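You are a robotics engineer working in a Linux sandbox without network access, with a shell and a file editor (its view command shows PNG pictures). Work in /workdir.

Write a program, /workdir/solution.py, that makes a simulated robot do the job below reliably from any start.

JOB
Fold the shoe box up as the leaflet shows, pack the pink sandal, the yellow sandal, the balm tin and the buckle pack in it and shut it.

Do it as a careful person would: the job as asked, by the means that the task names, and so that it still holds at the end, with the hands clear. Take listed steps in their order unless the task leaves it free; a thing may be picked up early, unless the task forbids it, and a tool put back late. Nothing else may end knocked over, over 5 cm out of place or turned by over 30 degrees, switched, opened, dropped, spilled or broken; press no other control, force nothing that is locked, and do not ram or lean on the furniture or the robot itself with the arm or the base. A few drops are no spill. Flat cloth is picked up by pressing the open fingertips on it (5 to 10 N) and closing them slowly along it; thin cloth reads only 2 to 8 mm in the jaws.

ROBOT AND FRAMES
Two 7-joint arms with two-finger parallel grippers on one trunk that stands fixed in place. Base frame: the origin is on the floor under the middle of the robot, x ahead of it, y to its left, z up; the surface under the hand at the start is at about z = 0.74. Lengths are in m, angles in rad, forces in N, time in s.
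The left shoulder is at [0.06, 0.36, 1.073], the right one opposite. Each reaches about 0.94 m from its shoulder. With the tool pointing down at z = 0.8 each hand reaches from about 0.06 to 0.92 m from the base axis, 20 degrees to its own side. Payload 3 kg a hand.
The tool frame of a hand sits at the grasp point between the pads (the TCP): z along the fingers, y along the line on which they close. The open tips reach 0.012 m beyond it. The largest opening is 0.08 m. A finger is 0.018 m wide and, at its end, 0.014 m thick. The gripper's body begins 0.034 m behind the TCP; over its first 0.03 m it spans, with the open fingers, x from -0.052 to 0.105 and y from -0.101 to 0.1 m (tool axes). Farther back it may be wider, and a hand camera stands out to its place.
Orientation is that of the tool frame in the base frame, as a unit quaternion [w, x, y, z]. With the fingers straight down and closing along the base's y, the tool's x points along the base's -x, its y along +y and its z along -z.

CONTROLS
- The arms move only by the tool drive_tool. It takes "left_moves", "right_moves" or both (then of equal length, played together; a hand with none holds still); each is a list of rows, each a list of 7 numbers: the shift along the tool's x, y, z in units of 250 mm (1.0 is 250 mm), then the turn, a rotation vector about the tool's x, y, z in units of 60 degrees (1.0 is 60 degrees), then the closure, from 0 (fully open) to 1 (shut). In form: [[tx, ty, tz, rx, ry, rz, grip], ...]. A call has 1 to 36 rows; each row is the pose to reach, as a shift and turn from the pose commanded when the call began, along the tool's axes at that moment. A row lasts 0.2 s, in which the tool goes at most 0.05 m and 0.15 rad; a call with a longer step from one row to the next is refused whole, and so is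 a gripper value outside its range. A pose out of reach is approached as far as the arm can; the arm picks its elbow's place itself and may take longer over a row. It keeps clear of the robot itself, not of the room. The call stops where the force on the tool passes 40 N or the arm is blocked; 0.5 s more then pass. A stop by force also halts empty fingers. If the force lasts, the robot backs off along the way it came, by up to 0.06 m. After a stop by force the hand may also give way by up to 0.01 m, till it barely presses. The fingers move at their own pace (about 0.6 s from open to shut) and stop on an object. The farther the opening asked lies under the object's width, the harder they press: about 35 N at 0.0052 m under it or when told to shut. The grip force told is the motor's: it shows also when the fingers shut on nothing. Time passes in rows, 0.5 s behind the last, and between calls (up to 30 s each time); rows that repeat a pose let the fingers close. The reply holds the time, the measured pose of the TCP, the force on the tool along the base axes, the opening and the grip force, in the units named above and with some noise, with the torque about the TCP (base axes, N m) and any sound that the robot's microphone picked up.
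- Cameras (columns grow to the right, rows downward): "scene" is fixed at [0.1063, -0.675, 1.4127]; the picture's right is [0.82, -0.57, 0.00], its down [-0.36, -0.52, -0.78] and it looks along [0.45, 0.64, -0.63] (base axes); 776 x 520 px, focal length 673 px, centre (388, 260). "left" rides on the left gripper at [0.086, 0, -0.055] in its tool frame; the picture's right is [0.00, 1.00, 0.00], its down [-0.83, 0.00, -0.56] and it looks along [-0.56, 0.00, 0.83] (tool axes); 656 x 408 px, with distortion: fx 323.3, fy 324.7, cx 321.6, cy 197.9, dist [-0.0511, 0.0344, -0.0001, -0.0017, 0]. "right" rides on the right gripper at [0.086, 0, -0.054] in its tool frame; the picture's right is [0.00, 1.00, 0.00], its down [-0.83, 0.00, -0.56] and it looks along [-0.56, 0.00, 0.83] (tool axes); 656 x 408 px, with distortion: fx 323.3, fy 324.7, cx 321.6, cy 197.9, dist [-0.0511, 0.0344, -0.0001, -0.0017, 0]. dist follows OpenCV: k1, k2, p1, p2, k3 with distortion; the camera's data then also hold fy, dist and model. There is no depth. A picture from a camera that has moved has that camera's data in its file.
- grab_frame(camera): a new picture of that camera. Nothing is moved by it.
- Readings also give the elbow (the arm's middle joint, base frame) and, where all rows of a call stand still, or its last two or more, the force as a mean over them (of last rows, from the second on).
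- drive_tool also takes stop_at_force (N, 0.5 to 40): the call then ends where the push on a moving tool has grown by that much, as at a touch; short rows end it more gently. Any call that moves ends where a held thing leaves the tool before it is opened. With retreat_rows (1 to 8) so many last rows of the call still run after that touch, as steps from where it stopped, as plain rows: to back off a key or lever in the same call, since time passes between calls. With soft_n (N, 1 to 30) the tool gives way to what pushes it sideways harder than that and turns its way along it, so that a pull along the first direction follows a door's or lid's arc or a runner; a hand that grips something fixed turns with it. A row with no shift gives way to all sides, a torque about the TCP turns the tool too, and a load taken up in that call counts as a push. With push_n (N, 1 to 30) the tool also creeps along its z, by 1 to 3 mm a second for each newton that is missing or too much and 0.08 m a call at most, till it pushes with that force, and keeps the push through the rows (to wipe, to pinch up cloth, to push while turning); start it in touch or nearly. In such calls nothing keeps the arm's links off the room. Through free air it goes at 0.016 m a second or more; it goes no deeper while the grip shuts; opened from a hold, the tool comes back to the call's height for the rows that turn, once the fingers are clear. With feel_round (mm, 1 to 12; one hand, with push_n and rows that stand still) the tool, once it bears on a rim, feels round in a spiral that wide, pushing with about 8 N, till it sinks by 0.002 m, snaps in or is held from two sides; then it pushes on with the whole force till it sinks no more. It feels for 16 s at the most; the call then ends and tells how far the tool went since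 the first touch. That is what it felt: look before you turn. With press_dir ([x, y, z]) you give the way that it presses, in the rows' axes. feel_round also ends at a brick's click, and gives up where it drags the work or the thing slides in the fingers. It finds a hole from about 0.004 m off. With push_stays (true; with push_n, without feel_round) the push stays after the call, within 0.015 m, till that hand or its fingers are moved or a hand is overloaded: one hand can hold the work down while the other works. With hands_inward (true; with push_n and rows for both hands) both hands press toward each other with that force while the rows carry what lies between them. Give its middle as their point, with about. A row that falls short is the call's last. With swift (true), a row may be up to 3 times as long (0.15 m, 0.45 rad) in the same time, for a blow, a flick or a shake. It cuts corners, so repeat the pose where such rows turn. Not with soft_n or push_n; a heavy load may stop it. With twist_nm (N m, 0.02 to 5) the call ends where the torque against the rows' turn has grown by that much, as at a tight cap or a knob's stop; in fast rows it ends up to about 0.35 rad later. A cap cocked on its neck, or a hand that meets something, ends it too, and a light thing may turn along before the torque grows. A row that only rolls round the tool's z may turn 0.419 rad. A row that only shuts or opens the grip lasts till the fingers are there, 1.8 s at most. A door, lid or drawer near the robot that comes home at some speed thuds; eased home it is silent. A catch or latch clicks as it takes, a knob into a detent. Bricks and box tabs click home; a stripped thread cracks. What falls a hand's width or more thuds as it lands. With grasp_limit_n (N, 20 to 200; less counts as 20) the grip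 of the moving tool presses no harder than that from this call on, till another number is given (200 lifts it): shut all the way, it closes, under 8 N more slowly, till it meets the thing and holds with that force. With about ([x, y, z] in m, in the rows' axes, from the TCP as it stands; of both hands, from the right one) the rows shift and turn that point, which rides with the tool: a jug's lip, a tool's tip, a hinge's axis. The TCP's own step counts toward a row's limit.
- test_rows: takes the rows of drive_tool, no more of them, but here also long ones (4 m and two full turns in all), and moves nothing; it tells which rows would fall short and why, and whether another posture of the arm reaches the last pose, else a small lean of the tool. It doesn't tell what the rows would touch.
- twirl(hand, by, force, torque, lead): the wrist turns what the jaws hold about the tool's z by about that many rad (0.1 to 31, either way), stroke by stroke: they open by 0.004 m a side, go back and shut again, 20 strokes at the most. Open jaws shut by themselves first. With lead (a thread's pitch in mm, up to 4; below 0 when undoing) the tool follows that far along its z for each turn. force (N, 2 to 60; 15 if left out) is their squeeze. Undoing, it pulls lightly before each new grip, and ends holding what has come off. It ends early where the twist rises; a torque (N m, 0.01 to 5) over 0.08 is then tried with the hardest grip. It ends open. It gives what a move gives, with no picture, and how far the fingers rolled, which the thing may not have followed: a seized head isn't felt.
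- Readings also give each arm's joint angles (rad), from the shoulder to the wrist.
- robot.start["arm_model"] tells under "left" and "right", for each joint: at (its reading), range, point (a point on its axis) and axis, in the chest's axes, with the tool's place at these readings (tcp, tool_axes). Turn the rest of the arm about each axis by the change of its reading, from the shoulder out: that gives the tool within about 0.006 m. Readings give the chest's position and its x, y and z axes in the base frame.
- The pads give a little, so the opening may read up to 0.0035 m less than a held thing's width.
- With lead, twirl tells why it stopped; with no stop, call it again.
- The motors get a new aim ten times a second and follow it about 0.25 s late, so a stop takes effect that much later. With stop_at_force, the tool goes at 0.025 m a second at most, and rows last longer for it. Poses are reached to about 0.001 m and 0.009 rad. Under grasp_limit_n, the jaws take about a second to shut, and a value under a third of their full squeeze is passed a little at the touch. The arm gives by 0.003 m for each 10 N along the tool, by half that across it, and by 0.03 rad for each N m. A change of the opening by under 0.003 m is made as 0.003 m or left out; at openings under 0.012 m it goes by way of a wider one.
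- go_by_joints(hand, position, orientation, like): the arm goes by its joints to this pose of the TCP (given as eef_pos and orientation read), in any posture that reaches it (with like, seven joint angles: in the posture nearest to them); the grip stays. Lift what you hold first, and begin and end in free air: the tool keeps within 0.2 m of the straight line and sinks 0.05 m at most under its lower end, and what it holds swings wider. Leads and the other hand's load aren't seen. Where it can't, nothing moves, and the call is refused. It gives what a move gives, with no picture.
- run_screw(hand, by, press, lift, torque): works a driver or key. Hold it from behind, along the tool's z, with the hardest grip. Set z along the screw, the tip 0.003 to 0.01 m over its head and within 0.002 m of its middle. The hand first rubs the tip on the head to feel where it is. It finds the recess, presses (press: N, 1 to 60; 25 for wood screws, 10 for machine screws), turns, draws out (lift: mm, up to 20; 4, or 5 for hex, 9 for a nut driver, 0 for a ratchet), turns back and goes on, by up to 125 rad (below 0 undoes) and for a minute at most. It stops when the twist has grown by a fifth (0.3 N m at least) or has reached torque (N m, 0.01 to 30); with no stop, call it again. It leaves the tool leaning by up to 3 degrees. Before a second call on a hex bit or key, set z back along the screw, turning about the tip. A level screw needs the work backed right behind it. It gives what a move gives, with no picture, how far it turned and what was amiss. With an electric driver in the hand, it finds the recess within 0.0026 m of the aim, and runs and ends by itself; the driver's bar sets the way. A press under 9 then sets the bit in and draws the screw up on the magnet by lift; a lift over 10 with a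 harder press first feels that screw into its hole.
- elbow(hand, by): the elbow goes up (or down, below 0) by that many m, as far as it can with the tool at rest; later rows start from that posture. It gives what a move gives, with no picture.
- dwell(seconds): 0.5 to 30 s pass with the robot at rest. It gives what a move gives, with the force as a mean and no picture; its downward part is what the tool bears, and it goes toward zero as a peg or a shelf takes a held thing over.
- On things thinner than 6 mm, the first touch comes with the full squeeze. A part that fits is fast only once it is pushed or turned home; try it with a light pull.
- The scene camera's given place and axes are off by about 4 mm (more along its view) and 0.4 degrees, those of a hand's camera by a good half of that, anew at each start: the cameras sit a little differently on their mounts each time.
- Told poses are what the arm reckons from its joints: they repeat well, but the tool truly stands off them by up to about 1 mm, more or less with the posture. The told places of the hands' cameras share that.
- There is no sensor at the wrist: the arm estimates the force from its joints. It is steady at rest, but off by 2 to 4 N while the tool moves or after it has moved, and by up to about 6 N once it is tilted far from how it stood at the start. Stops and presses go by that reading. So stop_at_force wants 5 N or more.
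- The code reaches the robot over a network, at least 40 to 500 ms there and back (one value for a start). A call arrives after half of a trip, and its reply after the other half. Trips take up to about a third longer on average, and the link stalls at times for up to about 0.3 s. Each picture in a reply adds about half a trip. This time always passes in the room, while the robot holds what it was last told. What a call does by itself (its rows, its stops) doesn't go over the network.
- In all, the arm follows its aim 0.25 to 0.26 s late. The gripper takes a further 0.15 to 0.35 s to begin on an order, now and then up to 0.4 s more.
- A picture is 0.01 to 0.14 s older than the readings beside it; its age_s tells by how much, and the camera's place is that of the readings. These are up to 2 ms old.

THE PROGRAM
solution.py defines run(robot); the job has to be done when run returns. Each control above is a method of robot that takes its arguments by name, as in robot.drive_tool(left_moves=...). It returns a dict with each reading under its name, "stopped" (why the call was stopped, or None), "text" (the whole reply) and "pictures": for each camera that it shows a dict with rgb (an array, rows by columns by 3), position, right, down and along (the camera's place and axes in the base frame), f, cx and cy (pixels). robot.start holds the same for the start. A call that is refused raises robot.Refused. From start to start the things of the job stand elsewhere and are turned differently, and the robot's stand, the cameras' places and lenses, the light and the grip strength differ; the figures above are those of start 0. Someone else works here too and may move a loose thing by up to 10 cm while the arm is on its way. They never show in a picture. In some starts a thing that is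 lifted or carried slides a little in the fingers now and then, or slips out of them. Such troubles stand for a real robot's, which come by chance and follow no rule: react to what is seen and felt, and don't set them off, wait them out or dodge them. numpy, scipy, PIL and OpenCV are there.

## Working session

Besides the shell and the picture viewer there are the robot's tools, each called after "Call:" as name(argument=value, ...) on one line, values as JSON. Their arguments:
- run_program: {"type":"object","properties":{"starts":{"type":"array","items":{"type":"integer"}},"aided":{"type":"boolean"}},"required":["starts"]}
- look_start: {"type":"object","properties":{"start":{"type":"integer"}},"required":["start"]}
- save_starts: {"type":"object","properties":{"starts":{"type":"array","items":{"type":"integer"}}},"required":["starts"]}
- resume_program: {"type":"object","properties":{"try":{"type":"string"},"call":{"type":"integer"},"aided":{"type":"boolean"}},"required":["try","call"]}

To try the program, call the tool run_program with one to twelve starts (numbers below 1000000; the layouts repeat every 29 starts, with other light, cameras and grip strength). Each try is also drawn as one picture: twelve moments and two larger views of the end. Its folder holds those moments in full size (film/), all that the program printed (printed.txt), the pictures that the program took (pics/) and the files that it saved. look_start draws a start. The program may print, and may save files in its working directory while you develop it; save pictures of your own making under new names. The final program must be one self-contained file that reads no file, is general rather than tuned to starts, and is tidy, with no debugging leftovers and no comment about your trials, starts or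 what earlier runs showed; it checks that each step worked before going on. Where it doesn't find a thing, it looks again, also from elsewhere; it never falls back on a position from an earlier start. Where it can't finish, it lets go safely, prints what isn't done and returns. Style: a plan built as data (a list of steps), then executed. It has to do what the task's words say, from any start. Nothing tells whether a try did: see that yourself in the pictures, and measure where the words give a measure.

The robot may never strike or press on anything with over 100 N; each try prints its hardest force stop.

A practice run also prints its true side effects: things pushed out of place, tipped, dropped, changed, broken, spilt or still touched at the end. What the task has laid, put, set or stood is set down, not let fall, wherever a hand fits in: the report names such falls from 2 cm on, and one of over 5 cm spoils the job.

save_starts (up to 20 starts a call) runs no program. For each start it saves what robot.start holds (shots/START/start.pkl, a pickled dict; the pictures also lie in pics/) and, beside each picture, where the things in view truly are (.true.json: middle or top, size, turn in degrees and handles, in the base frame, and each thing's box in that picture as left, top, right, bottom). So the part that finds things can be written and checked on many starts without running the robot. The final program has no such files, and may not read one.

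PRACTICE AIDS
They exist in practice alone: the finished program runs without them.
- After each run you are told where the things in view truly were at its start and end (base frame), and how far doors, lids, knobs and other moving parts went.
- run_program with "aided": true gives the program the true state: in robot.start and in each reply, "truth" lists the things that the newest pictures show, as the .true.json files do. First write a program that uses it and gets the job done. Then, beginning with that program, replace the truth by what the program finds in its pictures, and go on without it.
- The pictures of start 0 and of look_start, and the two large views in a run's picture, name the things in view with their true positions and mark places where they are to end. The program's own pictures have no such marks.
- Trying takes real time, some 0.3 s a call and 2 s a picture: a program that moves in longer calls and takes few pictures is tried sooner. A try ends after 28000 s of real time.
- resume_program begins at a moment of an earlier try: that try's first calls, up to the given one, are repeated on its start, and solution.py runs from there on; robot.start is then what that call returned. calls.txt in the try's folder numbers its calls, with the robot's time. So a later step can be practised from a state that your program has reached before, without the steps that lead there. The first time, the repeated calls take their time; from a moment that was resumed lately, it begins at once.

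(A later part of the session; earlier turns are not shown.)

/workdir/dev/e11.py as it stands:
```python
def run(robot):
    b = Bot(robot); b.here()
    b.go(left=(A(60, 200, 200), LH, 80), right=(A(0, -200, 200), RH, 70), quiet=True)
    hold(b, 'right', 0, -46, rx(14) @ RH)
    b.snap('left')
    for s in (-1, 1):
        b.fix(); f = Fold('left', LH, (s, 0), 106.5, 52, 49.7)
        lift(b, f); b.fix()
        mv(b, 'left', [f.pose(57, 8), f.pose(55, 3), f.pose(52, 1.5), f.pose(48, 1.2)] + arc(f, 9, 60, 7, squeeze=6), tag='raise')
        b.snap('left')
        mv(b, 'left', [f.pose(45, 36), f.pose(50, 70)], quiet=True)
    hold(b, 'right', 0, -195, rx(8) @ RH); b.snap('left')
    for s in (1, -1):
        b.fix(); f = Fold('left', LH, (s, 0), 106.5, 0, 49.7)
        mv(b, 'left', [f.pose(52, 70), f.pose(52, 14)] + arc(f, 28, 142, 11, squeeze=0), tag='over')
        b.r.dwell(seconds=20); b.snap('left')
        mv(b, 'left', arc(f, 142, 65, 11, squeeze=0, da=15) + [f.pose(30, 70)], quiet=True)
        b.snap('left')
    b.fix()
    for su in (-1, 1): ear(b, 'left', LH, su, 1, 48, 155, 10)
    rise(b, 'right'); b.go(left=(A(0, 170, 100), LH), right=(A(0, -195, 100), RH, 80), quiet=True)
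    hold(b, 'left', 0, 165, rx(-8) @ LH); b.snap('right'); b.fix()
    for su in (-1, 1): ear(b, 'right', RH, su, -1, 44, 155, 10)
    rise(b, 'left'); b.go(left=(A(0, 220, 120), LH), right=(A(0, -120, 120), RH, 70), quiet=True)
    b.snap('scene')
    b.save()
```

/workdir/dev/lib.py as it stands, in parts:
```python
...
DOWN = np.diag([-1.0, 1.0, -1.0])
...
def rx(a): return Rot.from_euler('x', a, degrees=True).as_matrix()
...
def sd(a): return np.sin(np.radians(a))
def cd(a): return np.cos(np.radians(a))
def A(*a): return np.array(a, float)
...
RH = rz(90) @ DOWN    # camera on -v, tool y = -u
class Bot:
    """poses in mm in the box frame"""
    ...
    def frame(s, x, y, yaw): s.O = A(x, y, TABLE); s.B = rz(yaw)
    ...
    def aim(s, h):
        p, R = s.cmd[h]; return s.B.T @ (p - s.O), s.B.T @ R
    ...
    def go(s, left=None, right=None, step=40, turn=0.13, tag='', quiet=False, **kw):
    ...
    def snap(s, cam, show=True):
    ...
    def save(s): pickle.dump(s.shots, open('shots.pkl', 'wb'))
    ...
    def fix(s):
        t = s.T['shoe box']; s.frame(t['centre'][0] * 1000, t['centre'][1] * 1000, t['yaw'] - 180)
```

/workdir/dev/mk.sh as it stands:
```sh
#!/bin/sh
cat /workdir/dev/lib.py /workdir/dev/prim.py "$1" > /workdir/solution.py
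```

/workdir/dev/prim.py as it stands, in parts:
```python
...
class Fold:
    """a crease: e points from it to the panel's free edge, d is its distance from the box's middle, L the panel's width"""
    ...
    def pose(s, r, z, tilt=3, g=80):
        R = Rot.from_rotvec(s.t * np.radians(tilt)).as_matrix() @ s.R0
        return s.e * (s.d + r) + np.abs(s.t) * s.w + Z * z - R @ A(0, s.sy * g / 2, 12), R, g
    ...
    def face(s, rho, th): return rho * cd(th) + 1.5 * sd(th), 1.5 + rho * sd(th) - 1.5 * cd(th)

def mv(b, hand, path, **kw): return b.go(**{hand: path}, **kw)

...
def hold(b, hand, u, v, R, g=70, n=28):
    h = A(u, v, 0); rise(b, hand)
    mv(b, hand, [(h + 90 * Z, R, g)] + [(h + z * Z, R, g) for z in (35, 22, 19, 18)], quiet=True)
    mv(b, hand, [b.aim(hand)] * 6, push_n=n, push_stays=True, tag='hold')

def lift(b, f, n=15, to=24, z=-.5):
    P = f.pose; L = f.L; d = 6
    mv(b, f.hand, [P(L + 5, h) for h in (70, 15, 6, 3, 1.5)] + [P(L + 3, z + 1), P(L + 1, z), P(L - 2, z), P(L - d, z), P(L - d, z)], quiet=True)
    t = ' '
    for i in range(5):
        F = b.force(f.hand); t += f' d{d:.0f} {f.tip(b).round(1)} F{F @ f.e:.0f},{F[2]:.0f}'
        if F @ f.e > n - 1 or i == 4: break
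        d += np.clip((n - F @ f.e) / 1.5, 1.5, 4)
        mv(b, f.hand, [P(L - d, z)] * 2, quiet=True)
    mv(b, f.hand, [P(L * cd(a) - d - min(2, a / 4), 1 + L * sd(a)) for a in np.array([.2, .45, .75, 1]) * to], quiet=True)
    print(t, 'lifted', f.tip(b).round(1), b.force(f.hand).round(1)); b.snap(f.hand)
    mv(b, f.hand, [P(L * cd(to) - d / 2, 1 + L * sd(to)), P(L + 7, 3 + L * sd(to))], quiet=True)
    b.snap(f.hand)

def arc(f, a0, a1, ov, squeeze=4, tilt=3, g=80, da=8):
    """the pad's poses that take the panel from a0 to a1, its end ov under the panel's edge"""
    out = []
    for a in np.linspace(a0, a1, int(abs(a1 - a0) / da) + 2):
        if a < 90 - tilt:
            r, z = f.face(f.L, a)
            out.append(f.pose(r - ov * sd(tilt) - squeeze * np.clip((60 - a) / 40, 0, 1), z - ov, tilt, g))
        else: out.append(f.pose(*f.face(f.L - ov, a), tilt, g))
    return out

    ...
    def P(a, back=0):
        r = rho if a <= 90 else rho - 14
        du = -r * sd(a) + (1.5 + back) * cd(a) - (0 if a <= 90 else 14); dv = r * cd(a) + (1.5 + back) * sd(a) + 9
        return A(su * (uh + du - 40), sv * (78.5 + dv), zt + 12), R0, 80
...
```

Call:
resume_program(try="027_start16", call=15, aided=true)

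```text
start 16: the program ran to its end; ended at 32 s after 12 calls; force stops 0; side effects: bx box is still touched; bx box left side is still touched; picture: runs/028_start16/film.png
truly, at the start (base frame, m): shoe box middle [0.522, 0.097, 0.741], turned -175.0 degrees; pink sandal middle [0.419, 0.385, 0.76], turned 167.0 degrees; shoe box inside top [0.522, 0.096, 0.743], turned -175.0 degrees; yellow sandal middle [0.414, -0.405, 0.76], turned -136.0 degrees; balm tin middle [0.75, 0.258, 0.75], turned -134.0 degrees; buckle pack middle [0.554, -0.323, 0.751], turned -135.0 degrees; shoe box inner wall middle [0.509, 0.258, 0.741], turned to -0.0 degrees (shut 90.0, open 0.0); shoe box wall top middle [0.511, 0.231, 0.741], turned to -0.0 degrees (shut 90.0, open 0.0); shoe box front wall middle [0.513, 0.203, 0.741], turned to -0.0 degrees (shut 90.0, open 0.0); shoe box lid flap middle [0.548, -0.206, 0.741], turned to 0.0 degrees (shut 90.0, open 0.0); shoe box right front ear middle [0.383, 0.193, 0.741], turned to -0.0 degrees (shut 90.0, open 0.0); shoe box lid middle [0.54, -0.109, 0.741], turned to 0.0 degrees (shut 90.0, open 0.0); shoe box left front ear middle [0.644, 0.215, 0.741], turned to -0.0 degrees (shut 90.0, open 0.0); shoe box left lid wing middle [0.66, -0.102, 0.741], turned to 0.0 degrees (shut 90.0, open 0.0); shoe box right side middle [0.392, 0.086, 0.741], turned to 0.0 degrees (shut 90.0, open 0.0); shoe box right lid wing middle [0.42, -0.123, 0.741], turned to 0.0 degrees (shut 90.0, open 0.0)
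truly, at the end (base frame, m): shoe box middle [0.526, 0.101, 0.741], turned -176.0 degrees; pink sandal middle [0.419, 0.385, 0.76], turned 167.0 degrees; shoe box inside top [0.526, 0.099, 0.743], turned -176.0 degrees; yellow sandal middle [0.414, -0.405, 0.76], turned -136.0 degrees; balm tin middle [0.75, 0.258, 0.75], turned -134.0 degrees; buckle pack middle [0.554, -0.323, 0.751], turned -135.0 degrees; shoe box left side middle [0.656, 0.111, 0.741], turned to -0.0 degrees (shut 90.0, open 0.0); shoe box left front ear middle [0.648, 0.218, 0.742], turned to 0.0 degrees (shut 90.0, open 0.0); shoe box back wall middle [0.534, -0.005, 0.742], turned to 0.0 degrees (shut 90.0, open 0.0); shoe box front wall middle [0.517, 0.207, 0.742], turned to 0.0 degrees (shut 90.0, open 0.0); shoe box right side middle [0.397, 0.091, 0.752], turned to 24.5 degrees (shut 90.0, open 0.0); shoe box wall top middle [0.515, 0.235, 0.742], turned to -0.0 degrees (shut 90.0, open 0.0); shoe box right back ear middle [0.405, -0.015, 0.752], turned to 0.1 degrees (shut 90.0, open 0.0); shoe box left back ear middle [0.664, 0.006, 0.742], turned to 0.0 degrees (shut 90.0, open 0.0); shoe box inner wall middle [0.513, 0.262, 0.742], turned to -0.0 degrees (shut 90.0, open 0.0); shoe box lid middle [0.542, -0.106, 0.742], turned to -0.0 degrees (shut 90.0, open 0.0)
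truly, parts that move: shoe box inner wall turns from 90 (shut) to 0 (open) degrees: -0 at the start, -0 to -0 on the way, -0 at the end; shoe box wall top turns from 90 (shut) to 0 (open) degrees: -0 at the start, -0 to -0 on the way, -0 at the end; shoe box front wall turns from 90 (shut) to 0 (open) degrees: -0 at the start, -0 to -0 on the way, 0 at the end; shoe box lid flap turns from 90 (shut) to 0 (open) degrees: 0 at the start, 0 to 0 on the way, 0 at the end; shoe box right front ear turns from 90 (shut) to 0 (open) degrees: -0 at the start, -0 to -0 on the way, 0 at the end; shoe box lid turns from 90 (shut) to 0 (open) degrees: 0 at the start, 0 to 0 on the way, -0 at the end; shoe box left front ear turns from 90 (shut) to 0 (open) degrees: -0 at the start, -0 to -0 on the way, 0 at the end; shoe box left lid wing turns from 90 (shut) to 0 (open) degrees: 0 at the start, 0 to 0 on the way, 0 at the end
1   [scene] box [7. 3. 1.] yaw -176.0 tilt 0 rs=24.5
[55.1 68.2] [-0.4  1.6 -1.5] [ -0.5 -44.8  16.4] [ 3.4 -4.7 26.7] [-0.04, 0.17, -0.41] 0.0696
[54.5 13.7] [-2.6  1.3 -0.1] [ -0.6 -44.7  16.4] [ 3.  -4.7 27. ] [-0.04, 0.16, -0.44] 0.0696
[54.5  0.7] [-0.3  0.5  1.3] [ -0.7 -44.7  16.4] [ 3.2 -4.8 26.9] [-0.05, 0.15, -0.43] 0.0696
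[52.6  0.3] [1.7 0.8 2.5] [ -0.7 -44.7  16.4] [ 3.  -4.7 26.9] [-0.04, 0.16, -0.45] 0.0696
[52.1  0.5] [4.1 0.3 4.4] [ -0.7 -44.6  16.4] [ 3.1 -4.6 26.8] [-0.03, 0.16, -0.41] 0.0696
[50.   0.3] [4.3 0.5 3.5] [ -0.8 -44.6  16.4] [ 3.1 -4.6 26.8] [-0.03, 0.15, -0.41] 0.0696
[48.4  0.4] [4.6 0.8 2.5] [ -0.8 -44.6  16.4] [ 2.7 -4.8 27. ] [-0.03, 0.15, -0.41] 0.0696
[47.5  0.4] [7.9 2.8 1.5] [ -1.  -44.5  16.4] [ 1.8 -5.2 28. ] [-0.05, 0.2, -0.37] 0.0696
[46.   0.5] [8.9 3.1 1.3] [ -2.5 -44.4  16.4] [-1.2 -3.9 29.8] [-0.32, 0.15, -0.35] 0.07
[44.9  0.6] [10.   3.7  1. ] [ -3.2 -44.4  16.3] [-1.4 -2.4 26.4] [-0.22, 0.07, -0.25] 0.07
12   [scene] box [-3.  0.  1.] yaw -176.0 tilt 0 rs=24.5
```

```bash
cd /workdir
python3 - <<'E'
s=open('dev/prim.py').read()
s=s.replace("[P(L + 3, z + 1), P(L + 1, z), P(L - 2, z), P(L - d, z), P(L - d, z)]","[P(L + 3, z + 1)] + [P(L + r, z) for r in np.arange(2, -d - .1, -1)]").replace("L = f.L; d = 6","L = f.L; d = 7")
s=s.replace("""        d += np.clip((n - F @ f.e) / 1.5, 1.5, 4)
        mv(b, f.hand, [P(L - d, z)] * 2, quiet=True)""","""        d += np.clip((n - F @ f.e) / 1.2, 1.5, 4)
        mv(b, f.hand, [P(L - d, z)], step=1, quiet=True)""").replace("n=28","n=25").replace("n=15","n=14")
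open('dev/prim.py','w').write(s)
s=open('dev/e11.py').read()
s=s.replace("    b.snap('scene')\n","""    hold(b, 'right', 0, -25, rx(10) @ RH, g=60); b.go(left=(A(0, 170, 110), DOWN), quiet=True); b.snap('left'); b.fix()
    f = Fold('left', DOWN, (0, 1), 81.5, 0, 106)
    lift(b, f, n=10, to=20)
    b.snap('scene')
""")
s=s.replace("arc(f, 28, 142, 11, squeeze=0)","arc(f, 24, 142, 11, squeeze=0)").replace("f.pose(52, 14)","f.pose(52, 11)")
open('dev/e11.py','w').write(s)
E
dev/mk.sh dev/e11.py
```

```text
(no output)
```

Call:
run_program(starts=[16], aided=true)

```text
start 16: the program ran to its end; ended at 200 s after 78 calls; force stops 0; side effects: bx box is still touched; picture: runs/029_start16/film.png
truly, at the start (base frame, m): shoe box middle [0.522, 0.097, 0.741], turned -175.0 degrees; pink sandal middle [0.419, 0.385, 0.76], turned 167.0 degrees; shoe box inside top [0.522, 0.096, 0.743], turned -175.0 degrees; yellow sandal middle [0.414, -0.405, 0.76], turned -136.0 degrees; balm tin middle [0.75, 0.258, 0.75], turned -134.0 degrees; buckle pack middle [0.554, -0.323, 0.751], turned -135.0 degrees; shoe box inner wall middle [0.509, 0.258, 0.741], turned to -0.0 degrees (shut 90.0, open 0.0); shoe box wall top middle [0.511, 0.231, 0.741], turned to -0.0 degrees (shut 90.0, open 0.0); shoe box front wall middle [0.513, 0.203, 0.741], turned to -0.0 degrees (shut 90.0, open 0.0); shoe box lid flap middle [0.548, -0.206, 0.741], turned to 0.0 degrees (shut 90.0, open 0.0); shoe box right front ear middle [0.383, 0.193, 0.741], turned to -0.0 degrees (shut 90.0, open 0.0); shoe box lid middle [0.54, -0.109, 0.741], turned to 0.0 degrees (shut 90.0, open 0.0); shoe box left front ear middle [0.644, 0.215, 0.741], turned to -0.0 degrees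 (shut 90.0, open 0.0); shoe box left lid wing middle [0.66, -0.102, 0.741], turned to 0.0 degrees (shut 90.0, open 0.0); shoe box right side middle [0.392, 0.086, 0.741], turned to 0.0 degrees (shut 90.0, open 0.0); shoe box right lid wing middle [0.42, -0.123, 0.741], turned to 0.0 degrees (shut 90.0, open 0.0)
truly, at the end (base frame, m): shoe box middle [0.526, 0.103, 0.741], turned -175.0 degrees; pink sandal middle [0.419, 0.385, 0.76], turned 167.0 degrees; shoe box inside top [0.526, 0.102, 0.743], turned -175.0 degrees; yellow sandal middle [0.414, -0.405, 0.76], turned -136.0 degrees; buckle pack middle [0.554, -0.323, 0.751], turned -135.0 degrees; shoe box inner wall middle [0.512, 0.264, 0.742], turned to -0.2 degrees (shut 90.0, open 0.0); shoe box wall top middle [0.515, 0.237, 0.742], turned to -0.4 degrees (shut 90.0, open 0.0); shoe box front wall middle [0.517, 0.209, 0.742], turned to 0.8 degrees (shut 90.0, open 0.0); shoe box back wall middle [0.535, -0.002, 0.742], turned to 0.0 degrees (shut 90.0, open 0.0); shoe box left back ear middle [0.62, 0.034, 0.773], turned to 91.3 degrees (shut 90.0, open 0.0); shoe box right back ear middle [0.445, 0.019, 0.773], turned to 92.0 degrees (shut 90.0, open 0.0); shoe box left side middle [0.64, 0.113, 0.765], turned to 72.4 degrees (shut 90.0, open 0.0); shoe box right front ear middle [0.434, 0.173, 0.774], turned to 92.5 degrees (shut 90.0, open 0.0); shoe box left front ear middle [0.605, 0.188, 0.774], turned to 92.1 degrees (shut 90.0, open 0.0); shoe box right side middle [0.413, 0.094, 0.765], turned to 73.0 degrees (shut 90.0, open 0.0); shoe box lid middle [0.544, -0.103, 0.742], turned to -0.0 degrees (shut 90.0, open 0.0)
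truly, parts that move: shoe box inner wall turns from 90 (shut) to 0 (open) degrees: -0 at the start, -0.2 to 11.8 on the way, -0.2 at the end; shoe box wall top turns from 90 (shut) to 0 (open) degrees: -0 at the start, -0.4 to 12.7 on the way, -0.4 at the end; shoe box front wall turns from 90 (shut) to 0 (open) degrees: -0 at the start, -0 to 10.5 on the way, 0.8 at the end; shoe box lid flap turns from 90 (shut) to 0 (open) degrees: 0 at the start, 0 to 0 on the way, 0 at the end; shoe box right front ear turns from 90 (shut) to 0 (open) degrees: -0 at the start, -2.9 to 156.3 on the way, 92.5 at the end; shoe box lid turns from 90 (shut) to 0 (open) degrees: 0 at the start, 0 to 0.1 on the way, -0 at the end; shoe box left front ear turns from 90 (shut) to 0 (open) degrees: -0 at the start, -2.7 to 154.8 on the way, 92.1 at the end; shoe box left lid wing turns from 90 (shut) to 0 (open) degrees: 0 at the start, 0 to 0 on the way, 0 at the end
2.9  0.1 -4.2] g79.9 | r z16.5 F[-5.5 -3.9 24.3]
24   [left] box [0. 1. 1.] yaw -175.0 tilt 0 ls=57.6 rs=24.9
28 hold l z84.3 F[1.7 1.7 0.3] | r [   1.6 -194.    15.8] e[0. 0. 0.] F[-7.2 -2.  23.5] g70.3
29   [left] box [0. 1. 2.] yaw -175.0 tilt 0 ls=25.8
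30 over l [39.5 -0.  43.8] e[ 1.9 -0.   3.2] F[1.7 2.9 4.9] g79.9 | r z15.8 F[-7.2 -1.7 25.3]
31   [left] box [0. 0. 1.] yaw -175.0 tilt 0 ls=136.4 lbe=-2.8 lfe=-2.7
33   [left] box [0. 0. 2.] yaw -175.0 tilt 0 ls=81.2 lbe=-1.2 lfe=-1.2
34 over l [-38.6  -0.4  42.5] e[-1.  -0.4  1.9] F[-4.   3.6  4.7] g79.9 | r z15.7 F[-3.1 -1.2 24.3]
35   [left] box [ 2. -0.  1.] yaw -175.0 tilt 0 rs=136.5 rbe=-3 rfe=-2.9 lbe=-1.2
37   [left] box [ 2. -0.  2.] yaw -175.0 tilt 0 rs=81.2 rbe=-1.2 rfe=-1.2 lbe=-1.2
38 ear l [-42.9  56.9  35.9] e[-0.5 -0.5 -0.1] F[-0.   2.2 -0.6] g79.9 | r z15.7 F[-4.7 -2.1 24.9]
39   [left] box [0. 0. 2.] yaw -175.0 tilt 0 rfe=155.7 rs=73.2
41   [left] box [0. 0. 2.] yaw -175.0 tilt 0 rfe=92.6 lbe=-1.2
42 ear l [42.  57.4 35.4] e[-0.5  0.  -0.6] F[-0.5  2.7  0.4] g79.9 | r z15.7 F[-4.7 -1.9 24.9]
43   [left] box [0. 0. 2.] yaw -175.0 tilt 0 lfe=154.5 ls=73.5
45   [left] box [0. 0. 2.] yaw -175.0 tilt 0 lfe=92.1 rfe=92.6
50 hold l [ -0.3 164.4  15.7] e[0. 0. 0.] F[-7.9  4.1 24.9] g70.0 | r z100.6 F[-1.3  0.2  1.7]
51   [right] box [-1.  0.  2.] yaw -175.0 tilt 0 rfe=92.6 lfe=92.1
52 ear l z15.7 F[-7.6  3.9 24.6] | r [-44.5 -61.   36.8] e[-0.4 -0.   0.8] F[ 0.6 -3.4 -0.4] g79.9
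53   [right] box [ 1. -0.  2.] yaw -175.0 tilt 0 rbe=154.3 rs=72.8 lfe=92.1 rfe=92.6 lbe=-1.1
55   [right] box [ 1. -0.  2.] yaw -175.0 tilt 0 rbe=92 lfe=92.1 rfe=92.6 rs=73 lbe=-1.1
56 ear l z15.7 F[-7.9  3.8 25.5] | r [ 44.  -60.4  36.5] e[-0.1  0.6  0.5] F[-4.5 -1.9  1. ] g79.9
57   [right] box [ 1. -0.  2.] yaw -175.0 tilt 0 lbe=153.5 ls=72.4 lfe=92.1 rfe=92.6 rbe=92
59   [right] box [ 1. -0.  2.] yaw -175.0 tilt 0 lbe=91.3 lfe=92.1 rfe=92.6 rbe=92 ls=72.4
64 hold l z120.7 F[-0.1  1.1  0.9] | r [  2.2 -23.1  16.1] e[0. 0. 0.] F[-8.8 -7.3 25.5] g59.7
66   [left] box [2. 2. 1.] yaw -175.0 tilt 0 lbe=91.3 rbe=92 ls=72.4 rs=73 lfe=92.1 rfe=92.5
  d7 [103.6   0.7] F14,-0 lifted [93.9 39.2] [-1.2 12.2  0.8]
69   [left] box [0. 0. 1.] yaw -175.0 tilt 0 iw=11.8 wt=12.7 fw=10.5 lbe=91.3 rbe=92 rfe=92.5 lfe=92.1 ls=72.4 rs=73
71   [left] box [0. 0. 1.] yaw -175.0 tilt 0 fw=0.8 lbe=91.3 rbe=92 ls=72.4 rfe=92.5 lfe=92.1 rs=73
72   [scene] box [0. 0. 1.] yaw -175.0 tilt 0 fw=0.8 lbe=91.3 rbe=92 ls=72.4 rfe=92.5 lfe=92.1 rs=73
```

```bash
cd /workdir; grep -n "grab_frame" runs/029_start16/calls.txt | tail -5; head -14 runs/029_start16/printed.txt | grep "d7\|s=" | cut -c1-200
python3 - <<'E'
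s=open('dev/prim.py').read()
s=s.replace("def lift(b, f, n=14, to=24, z=-.5):","def lift(b, f, n=14, to=24, z=-.5, d=7, more=2):").replace("L = f.L; d = 7","L = f.L").replace("d - min(2, a / 4)","d - more * min(1, a / 8)")
open('dev/prim.py','w').write(s)
E
cat > dev/e14.py <<'E'
def run(robot):
    b = Bot(robot); b.frame(522, 97, 5); b.snap('left'); b.fix()
    f = Fold('left', DOWN, (0, 1), 81.5, 0, 105.5)
    lift(b, f, n=9, to=32, d=4, more=0)
    path = [f.pose(112, 8), f.pose(110, 3), f.pose(107, 1.5), f.pose(104, 1.2)]
    for a in range(8, 82, 8):
        t = np.clip(a / 2, 3, 22); g = np.clip(100 - 1.5 * a, 20, 80); r, z = f.face(f.L, a); ov = min(4 + a / 3, 14)
        path.append(f.pose(r - ov * sd(t) - 2 * (a < 50), z - ov * cd(t), t, g))
    mv(b, 'left', path, tag='raise'); b.snap('left')
    mv(b, 'left', [f.pose(60, 75, 22, 20), f.pose(100, 75, 10, 20), f.pose(100, 120, 3, 38)], quiet=True); b.snap('left')
    hold(b, 'right', 0, -195, rx(8) @ RH); b.snap('right')
    b.snap('scene')
    b.save()
E
dev/mk.sh dev/e14.py
```

```text
65:65 181.3 s grab_frame
72:72 192.9 s grab_frame
75:75 198.5 s grab_frame
77:77 199.7 s grab_frame
78:78 199.9 s grab_frame
  d7 [47.6  0.6] F12,4 d8 [46.6  0.6] F12,4 d10 [45.6  0.6] F14,6 lifted [38.6 19.8] [-13.    6.2  -2. ]
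10   [left] box [5. 1. 1.] yaw -176.0 tilt 0 rs=23
12   [left] box [5. 1. 1.] yaw -176.0 tilt 0 rs=5.5
14   [left] box [0. 0. 1.] yaw -176.0 tilt 0 rs=55.9
  d7 [45.9  0.4] F8,0 d11 [43.7  1.1] F12,-1 d12 [42.6  1.2] F14,-1 lifted [35.9 23.9] [10.3  5.4 -0.1]
20   [left] box [-6.  0.  1.] yaw -175.0 tilt 0 ls=28.1 rs=24.9
22   [left] box [-6.  0.  1.] yaw -175.0 tilt 0 ls=8.6 rs=24.9
24   [left] box [0. 1. 1.] yaw -175.0 tilt 0 ls=57.6 rs=24.9
29   [left] box [0. 1. 2.] yaw -175.0 tilt 0 ls=25.8
```

Call:
resume_program(try="029_start16", call=76, aided=true)

```text
start 16: the program ran to its end; ended at 217 s after 16 calls; force stops 1, the hardest at 40 N; side effects: bx box lid is still touched; picture: runs/030_start16/film.png
truly, at the start (base frame, m): shoe box middle [0.522, 0.097, 0.741], turned -175.0 degrees; pink sandal middle [0.419, 0.385, 0.76], turned 167.0 degrees; shoe box inside top [0.522, 0.096, 0.743], turned -175.0 degrees; yellow sandal middle [0.414, -0.405, 0.76], turned -136.0 degrees; balm tin middle [0.75, 0.258, 0.75], turned -134.0 degrees; buckle pack middle [0.554, -0.323, 0.751], turned -135.0 degrees; shoe box inner wall middle [0.509, 0.258, 0.741], turned to -0.0 degrees (shut 90.0, open 0.0); shoe box wall top middle [0.511, 0.231, 0.741], turned to -0.0 degrees (shut 90.0, open 0.0); shoe box front wall middle [0.513, 0.203, 0.741], turned to -0.0 degrees (shut 90.0, open 0.0); shoe box lid flap middle [0.548, -0.206, 0.741], turned to 0.0 degrees (shut 90.0, open 0.0); shoe box right front ear middle [0.383, 0.193, 0.741], turned to -0.0 degrees (shut 90.0, open 0.0); shoe box lid middle [0.54, -0.109, 0.741], turned to 0.0 degrees (shut 90.0, open 0.0); shoe box left front ear middle [0.644, 0.215, 0.741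], turned to -0.0 degrees (shut 90.0, open 0.0); shoe box left lid wing middle [0.66, -0.102, 0.741], turned to 0.0 degrees (shut 90.0, open 0.0); shoe box right side middle [0.392, 0.086, 0.741], turned to 0.0 degrees (shut 90.0, open 0.0); shoe box right lid wing middle [0.42, -0.123, 0.741], turned to 0.0 degrees (shut 90.0, open 0.0)
truly, at the end (base frame, m): shoe box middle [0.529, 0.09, 0.742], turned -175.0 degrees; pink sandal middle [0.419, 0.385, 0.76], turned 167.0 degrees; shoe box inside top [0.529, 0.088, 0.743], turned -175.0 degrees; yellow sandal middle [0.414, -0.405, 0.76], turned -136.0 degrees; balm tin middle [0.75, 0.258, 0.75], turned -134.0 degrees; buckle pack middle [0.554, -0.323, 0.751], turned -135.0 degrees; shoe box lid middle [0.547, -0.117, 0.741], turned to 0.0 degrees (shut 90.0, open 0.0); shoe box back wall middle [0.538, -0.016, 0.741], turned to -0.0 degrees (shut 90.0, open 0.0); shoe box inner wall middle [0.515, 0.25, 0.752], turned to 1.1 degrees (shut 90.0, open 0.0); shoe box lid flap middle [0.556, -0.213, 0.741], turned to 0.0 degrees (shut 90.0, open 0.0); shoe box right lid wing middle [0.427, -0.131, 0.742], turned to 0.1 degrees (shut 90.0, open 0.0); shoe box left lid wing middle [0.668, -0.109, 0.742], turned to 0.0 degrees (shut 90.0, open 0.0); shoe box wall top middle [0.517, 0.223, 0.748], turned to 1.0 degrees (shut 90.0, open 0.0); shoe box right back ear middle [0.449, 0.005, 0.773], turned to 91.8 degrees (shut 90.0, open 0.0); shoe box front wall middle [0.519, 0.195, 0.745], turned to 7.2 degrees (shut 90.0, open 0.0); shoe box right front ear middle [0.437, 0.159, 0.774], turned to 92.4 degrees (shut 90.0, open 0.0)
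truly, parts that move: shoe box inner wall turns from 90 (shut) to 0 (open) degrees: -0 at the start, -0.4 to 11.8 on the way, 1.1 at the end; shoe box wall top turns from 90 (shut) to 0 (open) degrees: -0 at the start, -0.7 to 12.7 on the way, 1 at the end; shoe box front wall turns from 90 (shut) to 0 (open) degrees: -0 at the start, -0 to 23.2 on the way, 7.2 at the end; shoe box lid flap turns from 90 (shut) to 0 (open) degrees: 0 at the start, 0 to 0 on the way, 0 at the end; shoe box right front ear turns from 90 (shut) to 0 (open) degrees: -0 at the start, -2.9 to 156.3 on the way, 92.4 at the end; shoe box lid turns from 90 (shut) to 0 (open) degrees: 0 at the start, 0 to 0.1 on the way, 0 at the end; shoe box left front ear turns from 90 (shut) to 0 (open) degrees: -0 at the start, -2.7 to 154.8 on the way, 91.9 at the end; shoe box left lid wing turns from 90 (shut) to 0 (open) degrees: 0 at the start, 0 to 0 on the way, 0 at the end
1   [left] box [5. 6. 1.] yaw -175.0 tilt 0 fw=0.8 lbe=91.3 rbe=92 ls=72.4 rfe=92.5 lfe=92.1 rs=73
  d4 [103.8   0.3] F7,4 d6 [103.6   0.4] F12,2 lifted [85.6 56.4] [-0.6  7.2 -2.3]
5   [left] box [0. 1. 1.] yaw -175.0 tilt 0 iw=10.4 wt=11.7 fw=23.2 lbe=91.3 rbe=92 lfe=92.1 rfe=92.5 ls=72.4 rs=73
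7   [left] box [0. 1. 1.] yaw -175.0 tilt 0 wt=-0.7 fw=4.3 lbe=91.3 rbe=92 ls=72.4 rs=73 rfe=92.5 lfe=92.1
   ! stopped in row 9 (right hand): the force on the tool passed its limit at 40 N (the readings are from after the stop); the commanded pose is now the measured one
8 raise l [  1.2 147.5  41.4] e[0. 0. 0.] F[-1.   0.7 -0.6] g52.1 | r z16.3 F[-0.3  1.2  1.6]
9   [left] box [  1. -14.   1.] yaw -175.0 tilt 0 iw=1.1 wt=1 fw=7.2 lbe=91.1 rbe=91.8 ls=72.4 rs=73 lfe=91.9 rfe=92.4
11   [left] box [  1. -14.   2.] yaw -175.0 tilt 0 lbe=91.1 rbe=91.8 ls=72.4 rs=73 fw=7.2 iw=1.1 lfe=91.9 rfe=92.4 wt=1
14 hold l z132.7 F[ 0.3  2.6 -0.4] | r [   1.  -194.3   15.6] e[0. 0. 0.] F[-9.6 -5.7 27.4] g69.6
15   [right] box [  2. -13.   2.] yaw -175.0 tilt 0 iw=1.1 wt=1 rbe=91.8 lbe=91.1 fw=7.2
16   [scene] box [  2. -13.   2.] yaw -175.0 tilt 0 iw=1.1 wt=1 rbe=91.8 fw=7.2 rfe=92.4
```

```bash
cd /workdir; python3 - <<'E'
s=open('dev/prim.py').read()
s=s.replace("""    for a in np.linspace(a0, a1, int(abs(a1 - a0) / da) + 2):
""","""    lean = tilt
    for a in np.linspace(a0, a1, int(abs(a1 - a0) / da) + 2):
        tilt = lean(a) if callable(lean) else lean
""")
open('dev/prim.py','w').write(s)
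E
cat > dev/e14.py <<'E'
def run(robot):
    b = Bot(robot); b.frame(522, 97, 5); b.snap('left'); b.fix()
    f = Fold('left', DOWN, (0, 1), 81.5, 0, 105)
    mv(b, 'left', [f.pose(112, 30), f.pose(112, 8), f.pose(110, 3), f.pose(107, 1.5), f.pose(105, 1.2), f.pose(103, 1.2)] + arc(f, 5, 88, 8, squeeze=3, tilt=lambda a: np.clip(a * .5 - 2, 3, 33), da=3.5), tag='raise'); b.snap('left')
    b.r.dwell(seconds=5)
    mv(b, 'left', [f.pose(40, 85, 33), f.pose(75, 65, 25), f.pose(100, 65, 20), f.pose(110, 120, 3, 38)], quiet=True); b.snap('left')
    hold(b, 'right', 0, -195, rx(8) @ RH); b.snap('right')
    b.snap('scene')
    b.save()
E
dev/mk.sh dev/e14.py; grep -n grab runs/030_start16/calls.txt | tail -7
```

```text
77:77 199.7 s grab_frame
81:81 205.7 s grab_frame
83:83 206.8 s grab_frame
85:85 209.4 s grab_frame
87:87 211.5 s grab_frame
91:91 217.1 s grab_frame
92:92 217.3 s grab_frame
```

Call:
resume_program(try="030_start16", call=82, aided=true)

```text
start 16: the program ran to its end; ended at 228 s after 11 calls; force stops 0; side effects: bx box lid is still touched; picture: runs/031_start16/film.png
truly, at the start (base frame, m): shoe box middle [0.522, 0.097, 0.741], turned -175.0 degrees; pink sandal middle [0.419, 0.385, 0.76], turned 167.0 degrees; shoe box inside top [0.522, 0.096, 0.743], turned -175.0 degrees; yellow sandal middle [0.414, -0.405, 0.76], turned -136.0 degrees; balm tin middle [0.75, 0.258, 0.75], turned -134.0 degrees; buckle pack middle [0.554, -0.323, 0.751], turned -135.0 degrees; shoe box inner wall middle [0.509, 0.258, 0.741], turned to -0.0 degrees (shut 90.0, open 0.0); shoe box wall top middle [0.511, 0.231, 0.741], turned to -0.0 degrees (shut 90.0, open 0.0); shoe box front wall middle [0.513, 0.203, 0.741], turned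 to -0.0 degrees (shut 90.0, open 0.0); shoe box lid flap middle [0.548, -0.206, 0.741], turned to 0.0 degrees (shut 90.0, open 0.0); shoe box right front ear middle [0.383, 0.193, 0.741], turned to -0.0 degrees (shut 90.0, open 0.0); shoe box lid middle [0.54, -0.109, 0.741], turned to 0.0 degrees (shut 90.0, open 0.0); shoe box left front ear middle [0.644, 0.215, 0.741], turned to -0.0 degrees (shut 90.0, open 0.0); shoe box left lid wing middle [0.66, -0.102, 0.741], turned to 0.0 degrees (shut 90.0, open 0.0); shoe box right side middle [0.392, 0.086, 0.741], turned to 0.0 degrees (shut 90.0, open 0.0); shoe box right lid wing middle [0.42, -0.123, 0.741], turned to 0.0 degrees (shut 90.0, open 0.0)
truly, at the end (base frame, m): shoe box middle [0.526, 0.104, 0.742], turned -175.0 degrees; pink sandal middle [0.419, 0.385, 0.76], turned 167.0 degrees; shoe box inside top [0.526, 0.102, 0.743], turned -175.0 degrees; yellow sandal middle [0.414, -0.405, 0.76], turned -136.0 degrees; balm tin middle [0.75, 0.258, 0.75], turned -134.0 degrees; buckle pack middle [0.554, -0.323, 0.751], turned -135.0 degrees; shoe box lid middle [0.544, -0.103, 0.741], turned to 0.0 degrees (shut 90.0, open 0.0); shoe box inner wall middle [0.514, 0.241, 0.799], turned to 1.4 degrees (shut 90.0, open 0.0); shoe box back wall middle [0.535, -0.002, 0.741], turned to -0.0 degrees (shut 90.0, open 0.0); shoe box wall top middle [0.516, 0.222, 0.779], turned to 1.4 degrees (shut 90.0, open 0.0); shoe box lid flap middle [0.552, -0.199, 0.741], turned to 0.0 degrees (shut 90.0, open 0.0); shoe box left lid wing middle [0.664, -0.096, 0.742], turned to 0.1 degrees (shut 90.0, open 0.0); shoe box right lid wing middle [0.423, -0.116, 0.742], turned to 0.1 degrees (shut 90.0, open 0.0); shoe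 box front wall middle [0.517, 0.202, 0.759], turned to 44.7 degrees (shut 90.0, open 0.0); shoe box left back ear middle [0.62, 0.034, 0.773], turned to 91.3 degrees (shut 90.0, open 0.0); shoe box right back ear middle [0.445, 0.019, 0.773], turned to 92.0 degrees (shut 90.0, open 0.0)
truly, parts that move: shoe box inner wall turns from 90 (shut) to 0 (open) degrees: -0 at the start, -0.4 to 10.4 on the way, 1.4 at the end; shoe box wall top turns from 90 (shut) to 0 (open) degrees: -0 at the start, -0.7 to 11.7 on the way, 1.4 at the end; shoe box front wall turns from 90 (shut) to 0 (open) degrees: -0 at the start, -0 to 81.9 on the way, 44.7 at the end; shoe box lid flap turns from 90 (shut) to 0 (open) degrees: 0 at the start, 0 to 0 on the way, 0 at the end; shoe box right front ear turns from 90 (shut) to 0 (open) degrees: -0 at the start, -0 to 92.5 on the way, 92.5 at the end; shoe box lid turns from 90 (shut) to 0 (open) degrees: 0 at the start, 0 to 0 on the way, 0 at the end; shoe box left front ear turns from 90 (shut) to 0 (open) degrees: -0 at the start, -0 to 92.1 on the way, 92 at the end; shoe box left lid wing turns from 90 (shut) to 0 (open) degrees: 0 at the start, 0 to 0.1 on the way, 0.1 at the end
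1   [left] box [5. 7. 1.] yaw -175.0 tilt 0 wt=-0.7 fw=4.3 lbe=91.3 rbe=92 ls=72.4 rs=73 rfe=92.5 lfe=92.1
2 raise l [  0.3  59.8 130.2] e[ 0.3  0.4 -0. ] F[ 0.4  4.  -0.7] g79.9 | r z16.0 F[-4.9 -3.5 23.7]
3   [left] box [0. 0. 1.] yaw -175.0 tilt 0 iw=6.7 wt=7.6 lbe=91.3 rbe=92 fw=81.3 ls=72.4 rs=73 lfe=92.1 rfe=92.5
5   [left] box [0. 0. 1.] yaw -175.0 tilt 0 iw=1.4 lbe=91.3 rbe=92 wt=1.4 ls=72.4 rs=73 fw=44.8 lfe=92.1 rfe=92.5
8 hold l z133.5 F[ 0.6  1.8 -0.4] | r [   0.6 -194.3   15.7] e[0. 0. 0.] F[-9.3 -4.8 24.6] g70.6
9   [right] box [0. 0. 2.] yaw -175.0 tilt 0 iw=1.4 wt=1.4 fw=44.7 lbe=91.3 rbe=92
10   [scene] box [0. 0. 2.] yaw -175.0 tilt 0 iw=1.4 wt=1.4 fw=44.7 lbe=91.3 rbe=92
```

```bash
cd /workdir; cat >> dev/prim.py <<'E'

def roll_pose(phi, g, u=0, rho=32):
    """the left hand's pose with its inner finger on the inner wall, that being bent over by phi"""
    T2 = A(81.5 - 6.8 * sd(phi / 2), 50.5 + 6.8 * cd(phi / 2))
    r = rho + (14 if phi <= 90 else 0)
    v, z = T2 + r * A(-sd(phi), cd(phi)) + 1.5 * A(cd(phi), sd(phi))
    return A(u, v + (14 if phi <= 90 else 0) + g / 2, z + 12), DOWN, g
E
cat > dev/e14.py <<'E'
def run(robot):
    b = Bot(robot); b.frame(522, 97, 5); b.snap('left'); b.fix()
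    g = 40
    f = Fold('left', DOWN, (0, 1), 81.5, 0, 105)
    def up(a):
        r, z = f.face(105, a)
        return A(0, 81.5 + r + 14 + g / 2, z - 12 + 12), DOWN, g
    s = up(35)
    mv(b, 'left', [(s[0] + A(0, 5, 50), DOWN, g), (s[0] + A(0, 5, 0), DOWN, g)] + [up(a) for a in np.arange(35, 91, 5)], tag='up'); b.snap('left')
    for phis in ((10, 20, 30, 40, 50), (60, 70, 80, 90), (100, 110, 120)):
        mv(b, 'left', [roll_pose(p, g) for p in phis], step=5, tag=f'{phis[-1]}'); b.snap('left')
    for p, g in ((135, 33), (150, 27), (165, 19), (180, 11), (180, 0)):
        q = roll_pose(p, max(g, 10))
        mv(b, 'left', [(q[0], q[1], g)] * 3, step=3, tag=f'{p}'); b.snap('left')
    q = b.aim('left')
    mv(b, 'left', [(q[0], q[1], 40)] * 4 + [(q[0] + 80 * Z, q[1], 40)], tag='off'); b.snap('left')
    b.snap('scene')
    b.save()
E
dev/mk.sh dev/e14.py; tail -n 2 runs/031_start16/calls.txt
```

```text
92 227.3 s grab_frame
93 227.4 s grab_frame
```

Call:
resume_program(try="031_start16", call=93, aided=true)

```text
start 16: the program ran to its end; ended at 255 s after 22 calls; force stops 6, the hardest at 49 N; side effects: bx box lid is still touched; picture: runs/032_start16/film.png
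truly, at the start (base frame, m): shoe box middle [0.522, 0.097, 0.741], turned -175.0 degrees; pink sandal middle [0.419, 0.385, 0.76], turned 167.0 degrees; shoe box inside top [0.522, 0.096, 0.743], turned -175.0 degrees; yellow sandal middle [0.414, -0.405, 0.76], turned -136.0 degrees; balm tin middle [0.75, 0.258, 0.75], turned -134.0 degrees; buckle pack middle [0.554, -0.323, 0.751], turned -135.0 degrees; shoe box inner wall middle [0.509, 0.258, 0.741], turned to -0.0 degrees (shut 90.0, open 0.0); shoe box wall top middle [0.511, 0.231, 0.741], turned to -0.0 degrees (shut 90.0, open 0.0); shoe box front wall middle [0.513, 0.203, 0.741], turned to -0.0 degrees (shut 90.0, open 0.0); shoe box lid flap middle [0.548, -0.206, 0.741], turned to 0.0 degrees (shut 90.0, open 0.0); shoe box right front ear middle [0.383, 0.193, 0.741], turned to -0.0 degrees (shut 90.0, open 0.0); shoe box lid middle [0.54, -0.109, 0.741], turned to 0.0 degrees (shut 90.0, open 0.0); shoe box left front ear middle [0.644, 0.215, 0.741], turned to -0.0 degrees (shut 90.0, open 0.0); shoe box left lid wing middle [0.66, -0.102, 0.741], turned to 0.0 degrees (shut 90.0, open 0.0); shoe box right side middle [0.392, 0.086, 0.741], turned to 0.0 degrees (shut 90.0, open 0.0); shoe box right lid wing middle [0.42, -0.123, 0.741], turned to 0.0 degrees (shut 90.0, open 0.0)
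truly, at the end (base frame, m): shoe box middle [0.535, 0.095, 0.741], turned -176.0 degrees; shoe box inside top [0.535, 0.094, 0.743], turned -176.0 degrees; yellow sandal middle [0.414, -0.405, 0.76], turned -136.0 degrees; balm tin middle [0.75, 0.258, 0.75], turned -134.0 degrees; buckle pack middle [0.554, -0.323, 0.751], turned -135.0 degrees; shoe box lid middle [0.55, -0.111, 0.741], turned to 0.0 degrees (shut 90.0, open 0.0); shoe box inner wall middle [0.527, 0.19, 0.812], turned to 2.9 degrees (shut 90.0, open 0.0); shoe box back wall middle [0.543, -0.01, 0.741], turned to -0.0 degrees (shut 90.0, open 0.0); shoe box wall top middle [0.527, 0.2, 0.787], turned to 51.7 degrees (shut 90.0, open 0.0); shoe box lid flap middle [0.558, -0.207, 0.742], turned to 0.0 degrees (shut 90.0, open 0.0); shoe box front wall middle [0.527, 0.189, 0.763], turned to 59.4 degrees (shut 90.0, open 0.0); shoe box right lid wing middle [0.43, -0.124, 0.742], turned to 0.1 degrees (shut 90.0, open 0.0); shoe box left lid wing middle [0.671, -0.105, 0.742], turned to 0.1 degrees (shut 90.0, open 0.0); shoe box right back ear middle [0.458, 0.012, 0.77], turned to 91.8 degrees (shut 90.0, open 0.0); shoe box left back ear middle [0.623, 0.024, 0.77], turned to 91.1 degrees (shut 90.0, open 0.0); shoe box right front ear middle [0.448, 0.166, 0.77], turned to 92.6 degrees (shut 90.0, open 0.0)
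truly, parts that move: shoe box inner wall turns from 90 (shut) to 0 (open) degrees: -0 at the start, -0.4 to 12.8 on the way, 2.9 at the end; shoe box wall top turns from 90 (shut) to 0 (open) degrees: -0 at the start, -0.7 to 89.6 on the way, 51.7 at the end; shoe box front wall turns from 90 (shut) to 0 (open) degrees: -0 at the start, -0 to 104.4 on the way, 59.4 at the end; shoe box lid flap turns from 90 (shut) to 0 (open) degrees: 0 at the start, 0 to 0 on the way, 0 at the end; shoe box right front ear turns from 90 (shut) to 0 (open) degrees: -0 at the start, -0 to 92.6 on the way, 92.6 at the end; shoe box lid turns from 90 (shut) to 0 (open) degrees: 0 at the start, 0 to 0 on the way, 0 at the end; shoe box left front ear turns from 90 (shut) to 0 (open) degrees: -0 at the start, -0 to 146 on the way, 92.1 at the end; shoe box left lid wing turns from 90 (shut) to 0 (open) degrees: 0 at the start, 0 to 0.1 on the way, 0.1 at the end
 -175.0 tilt 0 wt=50.1 iw=12.8 fw=104.4 lfe=144.6 ls=68.5 rs=68.2
   ! stopped in row 6 (left hand): the force on the tool passed its limit at 41 N (the readings are from after the stop); the commanded pose is now the measured one
8 120 l [ 2.1 61.9 70. ] e[0. 0. 0.] F[1.8 1.3 4.3] g41.3 | r z16.2 F[-0.8 -0.1  5.4]
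9   [left] box [ 2. -2.  1.] yaw -175.0 tilt 0 wt=53 iw=12 fw=103.8 lfe=146 rs=69.7 ls=69.4 lbe=91.2
   ! stopped in row 8 (left hand): the force on the tool passed its limit at 43 N (the readings are from after the stop); the commanded pose is now the measured one
10 135 l [ 3.5 58.9 69.5] e[0. 0. 0.] F[-0.2  2.7  5.1] g34.3 | r z16.2 F[-1.1 -1.4  5.5]
11   [left] box [ 4. -2.  1.] yaw -175.0 tilt 0 wt=55.5 iw=11.8 fw=102.2 lfe=144 rs=71.9 ls=71.9
   ! stopped in row 9 (left hand): the force on the tool passed its limit at 49 N (the readings are from after the stop); the commanded pose is now the measured one
12 150 l [ 5.1 57.7 69.6] e[0. 0. 0.] F[-2.   4.4  8.7] g39.9 | r z16.2 F[-0.5 -1.   2.8]
13   [left] box [ 5. -9.  1.] yaw -175.0 tilt 0 wt=59.2 iw=11.4 fw=99.8 lfe=140.6 rs=74.4 ls=74.5
   ! stopped in row 10 (left hand): the force on the tool passed its limit at 46 N (the readings are from after the stop); the commanded pose is now the measured one
14 165 l [ 6.2 63.  65.7] e[0. 0. 0.] F[-1.5  0.4  3.4] g22.1 | r z16.1 F[-2.1 -1.8  3.7]
15   [left] box [ 6. -9.  2.] yaw -176.0 tilt 0 wt=85.6 iw=8.1 fw=83.7 lfe=113.4 rbe=91.8 rs=86.3
   ! stopped in row 9 (left hand): the force on the tool passed its limit at 44 N (the readings are from after the stop); the commanded pose is now the measured one
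16 180 l [ 6.9 67.3 64. ] e[0. 0. 0.] F[-1.2 -0.4  2. ] g28.1 | r z16.2 F[-1.3 -1.3  4.9]
17   [left] box [ 6. -9.  1.] yaw -176.0 tilt 0 wt=87 iw=7.9 fw=85.7 lfe=108.9 rbe=91.8 lbe=91.1 rs=88.2
   ! stopped in row 8 (left hand): the force on the tool passed its limit at 48 N (the readings are from after the stop); the commanded pose is now the measured one
18 180 l [ 8.1 69.3 64.5] e[0. 0. 0.] F[-0.9  0.2  4.2] g12.5 | r z16.2 F[-2.2 -1.6  4. ]
19   [left] box [ 7. -9.  1.] yaw -176.0 tilt 0 wt=89.6 iw=7.6 fw=82.3 lfe=98.5 rbe=91.8 lbe=91.1 rs=88.3
20 off l [  7.7  70.4 142. ] e[-0.4  1.1 -2.5] F[-0.   1.  -0.7] g40.3 | r z16.2 F[-1.8 -1.5  2.9]
21   [left] box [  8. -10.   2.] yaw -176.0 tilt 0 iw=2.9 wt=51.7 fw=59.4 rbe=91.8 lbe=91.1 rfe=92.6
22   [scene] box [  8. -10.   2.] yaw -176.0 tilt 0 iw=2.9 wt=51.7 fw=59.4 rbe=91.8 lbe=91.1 rfe=92.6
```

```bash
cd /workdir; head -8 runs/032_start16/printed.txt | cut -c1-200; python3 dev/vis.py 2 1 2 3 9
```

```text
1   [left] box [5. 7. 2.] yaw -175.0 tilt 0 iw=1.4 wt=1.4 fw=44.7 lbe=91.3 rbe=92
2 up l [ -0.2 117.3 106. ] e[-0.2  0.3 -0.5] F[-0.1  4.1 -1.3] g40.6 | r z15.7 F[-8.8 -4.3 24.5]
3   [left] box [0. 0. 2.] yaw -175.0 tilt 0 iw=3.6 wt=4.3 fw=86.8 lfe=92 lbe=91.3
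4 50 l [ 0.1 79.  99.9] e[0.1 0.6 0.5] F[-2.1  6.1  1.2] g40.3 | r z15.7 F[-8.1 -4.3 24. ]
5   [left] box [0. 0. 4.] yaw -175.0 tilt 1 iw=11.4 wt=13.8 fw=102.9 bw=1.4 lfe=142.6 lbe=91.3 rbe=91.9
6 90 l [-0.2 63.3 72.1] e[-0.2 -1.4  3.3] F[-2.6  1.6  6.4] g41.3 | r z15.7 F[-7.9 -4.1 23.9]
7   [left] box [0. 0. 1.] yaw -175.0 tilt 0 wt=50.1 iw=12.8 fw=104.4 lfe=144.6 ls=68.5 rs=68.2
   ! stopped in row 6 (left hand): the force on the tool passed its limit at 41 N (the readings are from after the stop); the commanded pose is now the measured one
```

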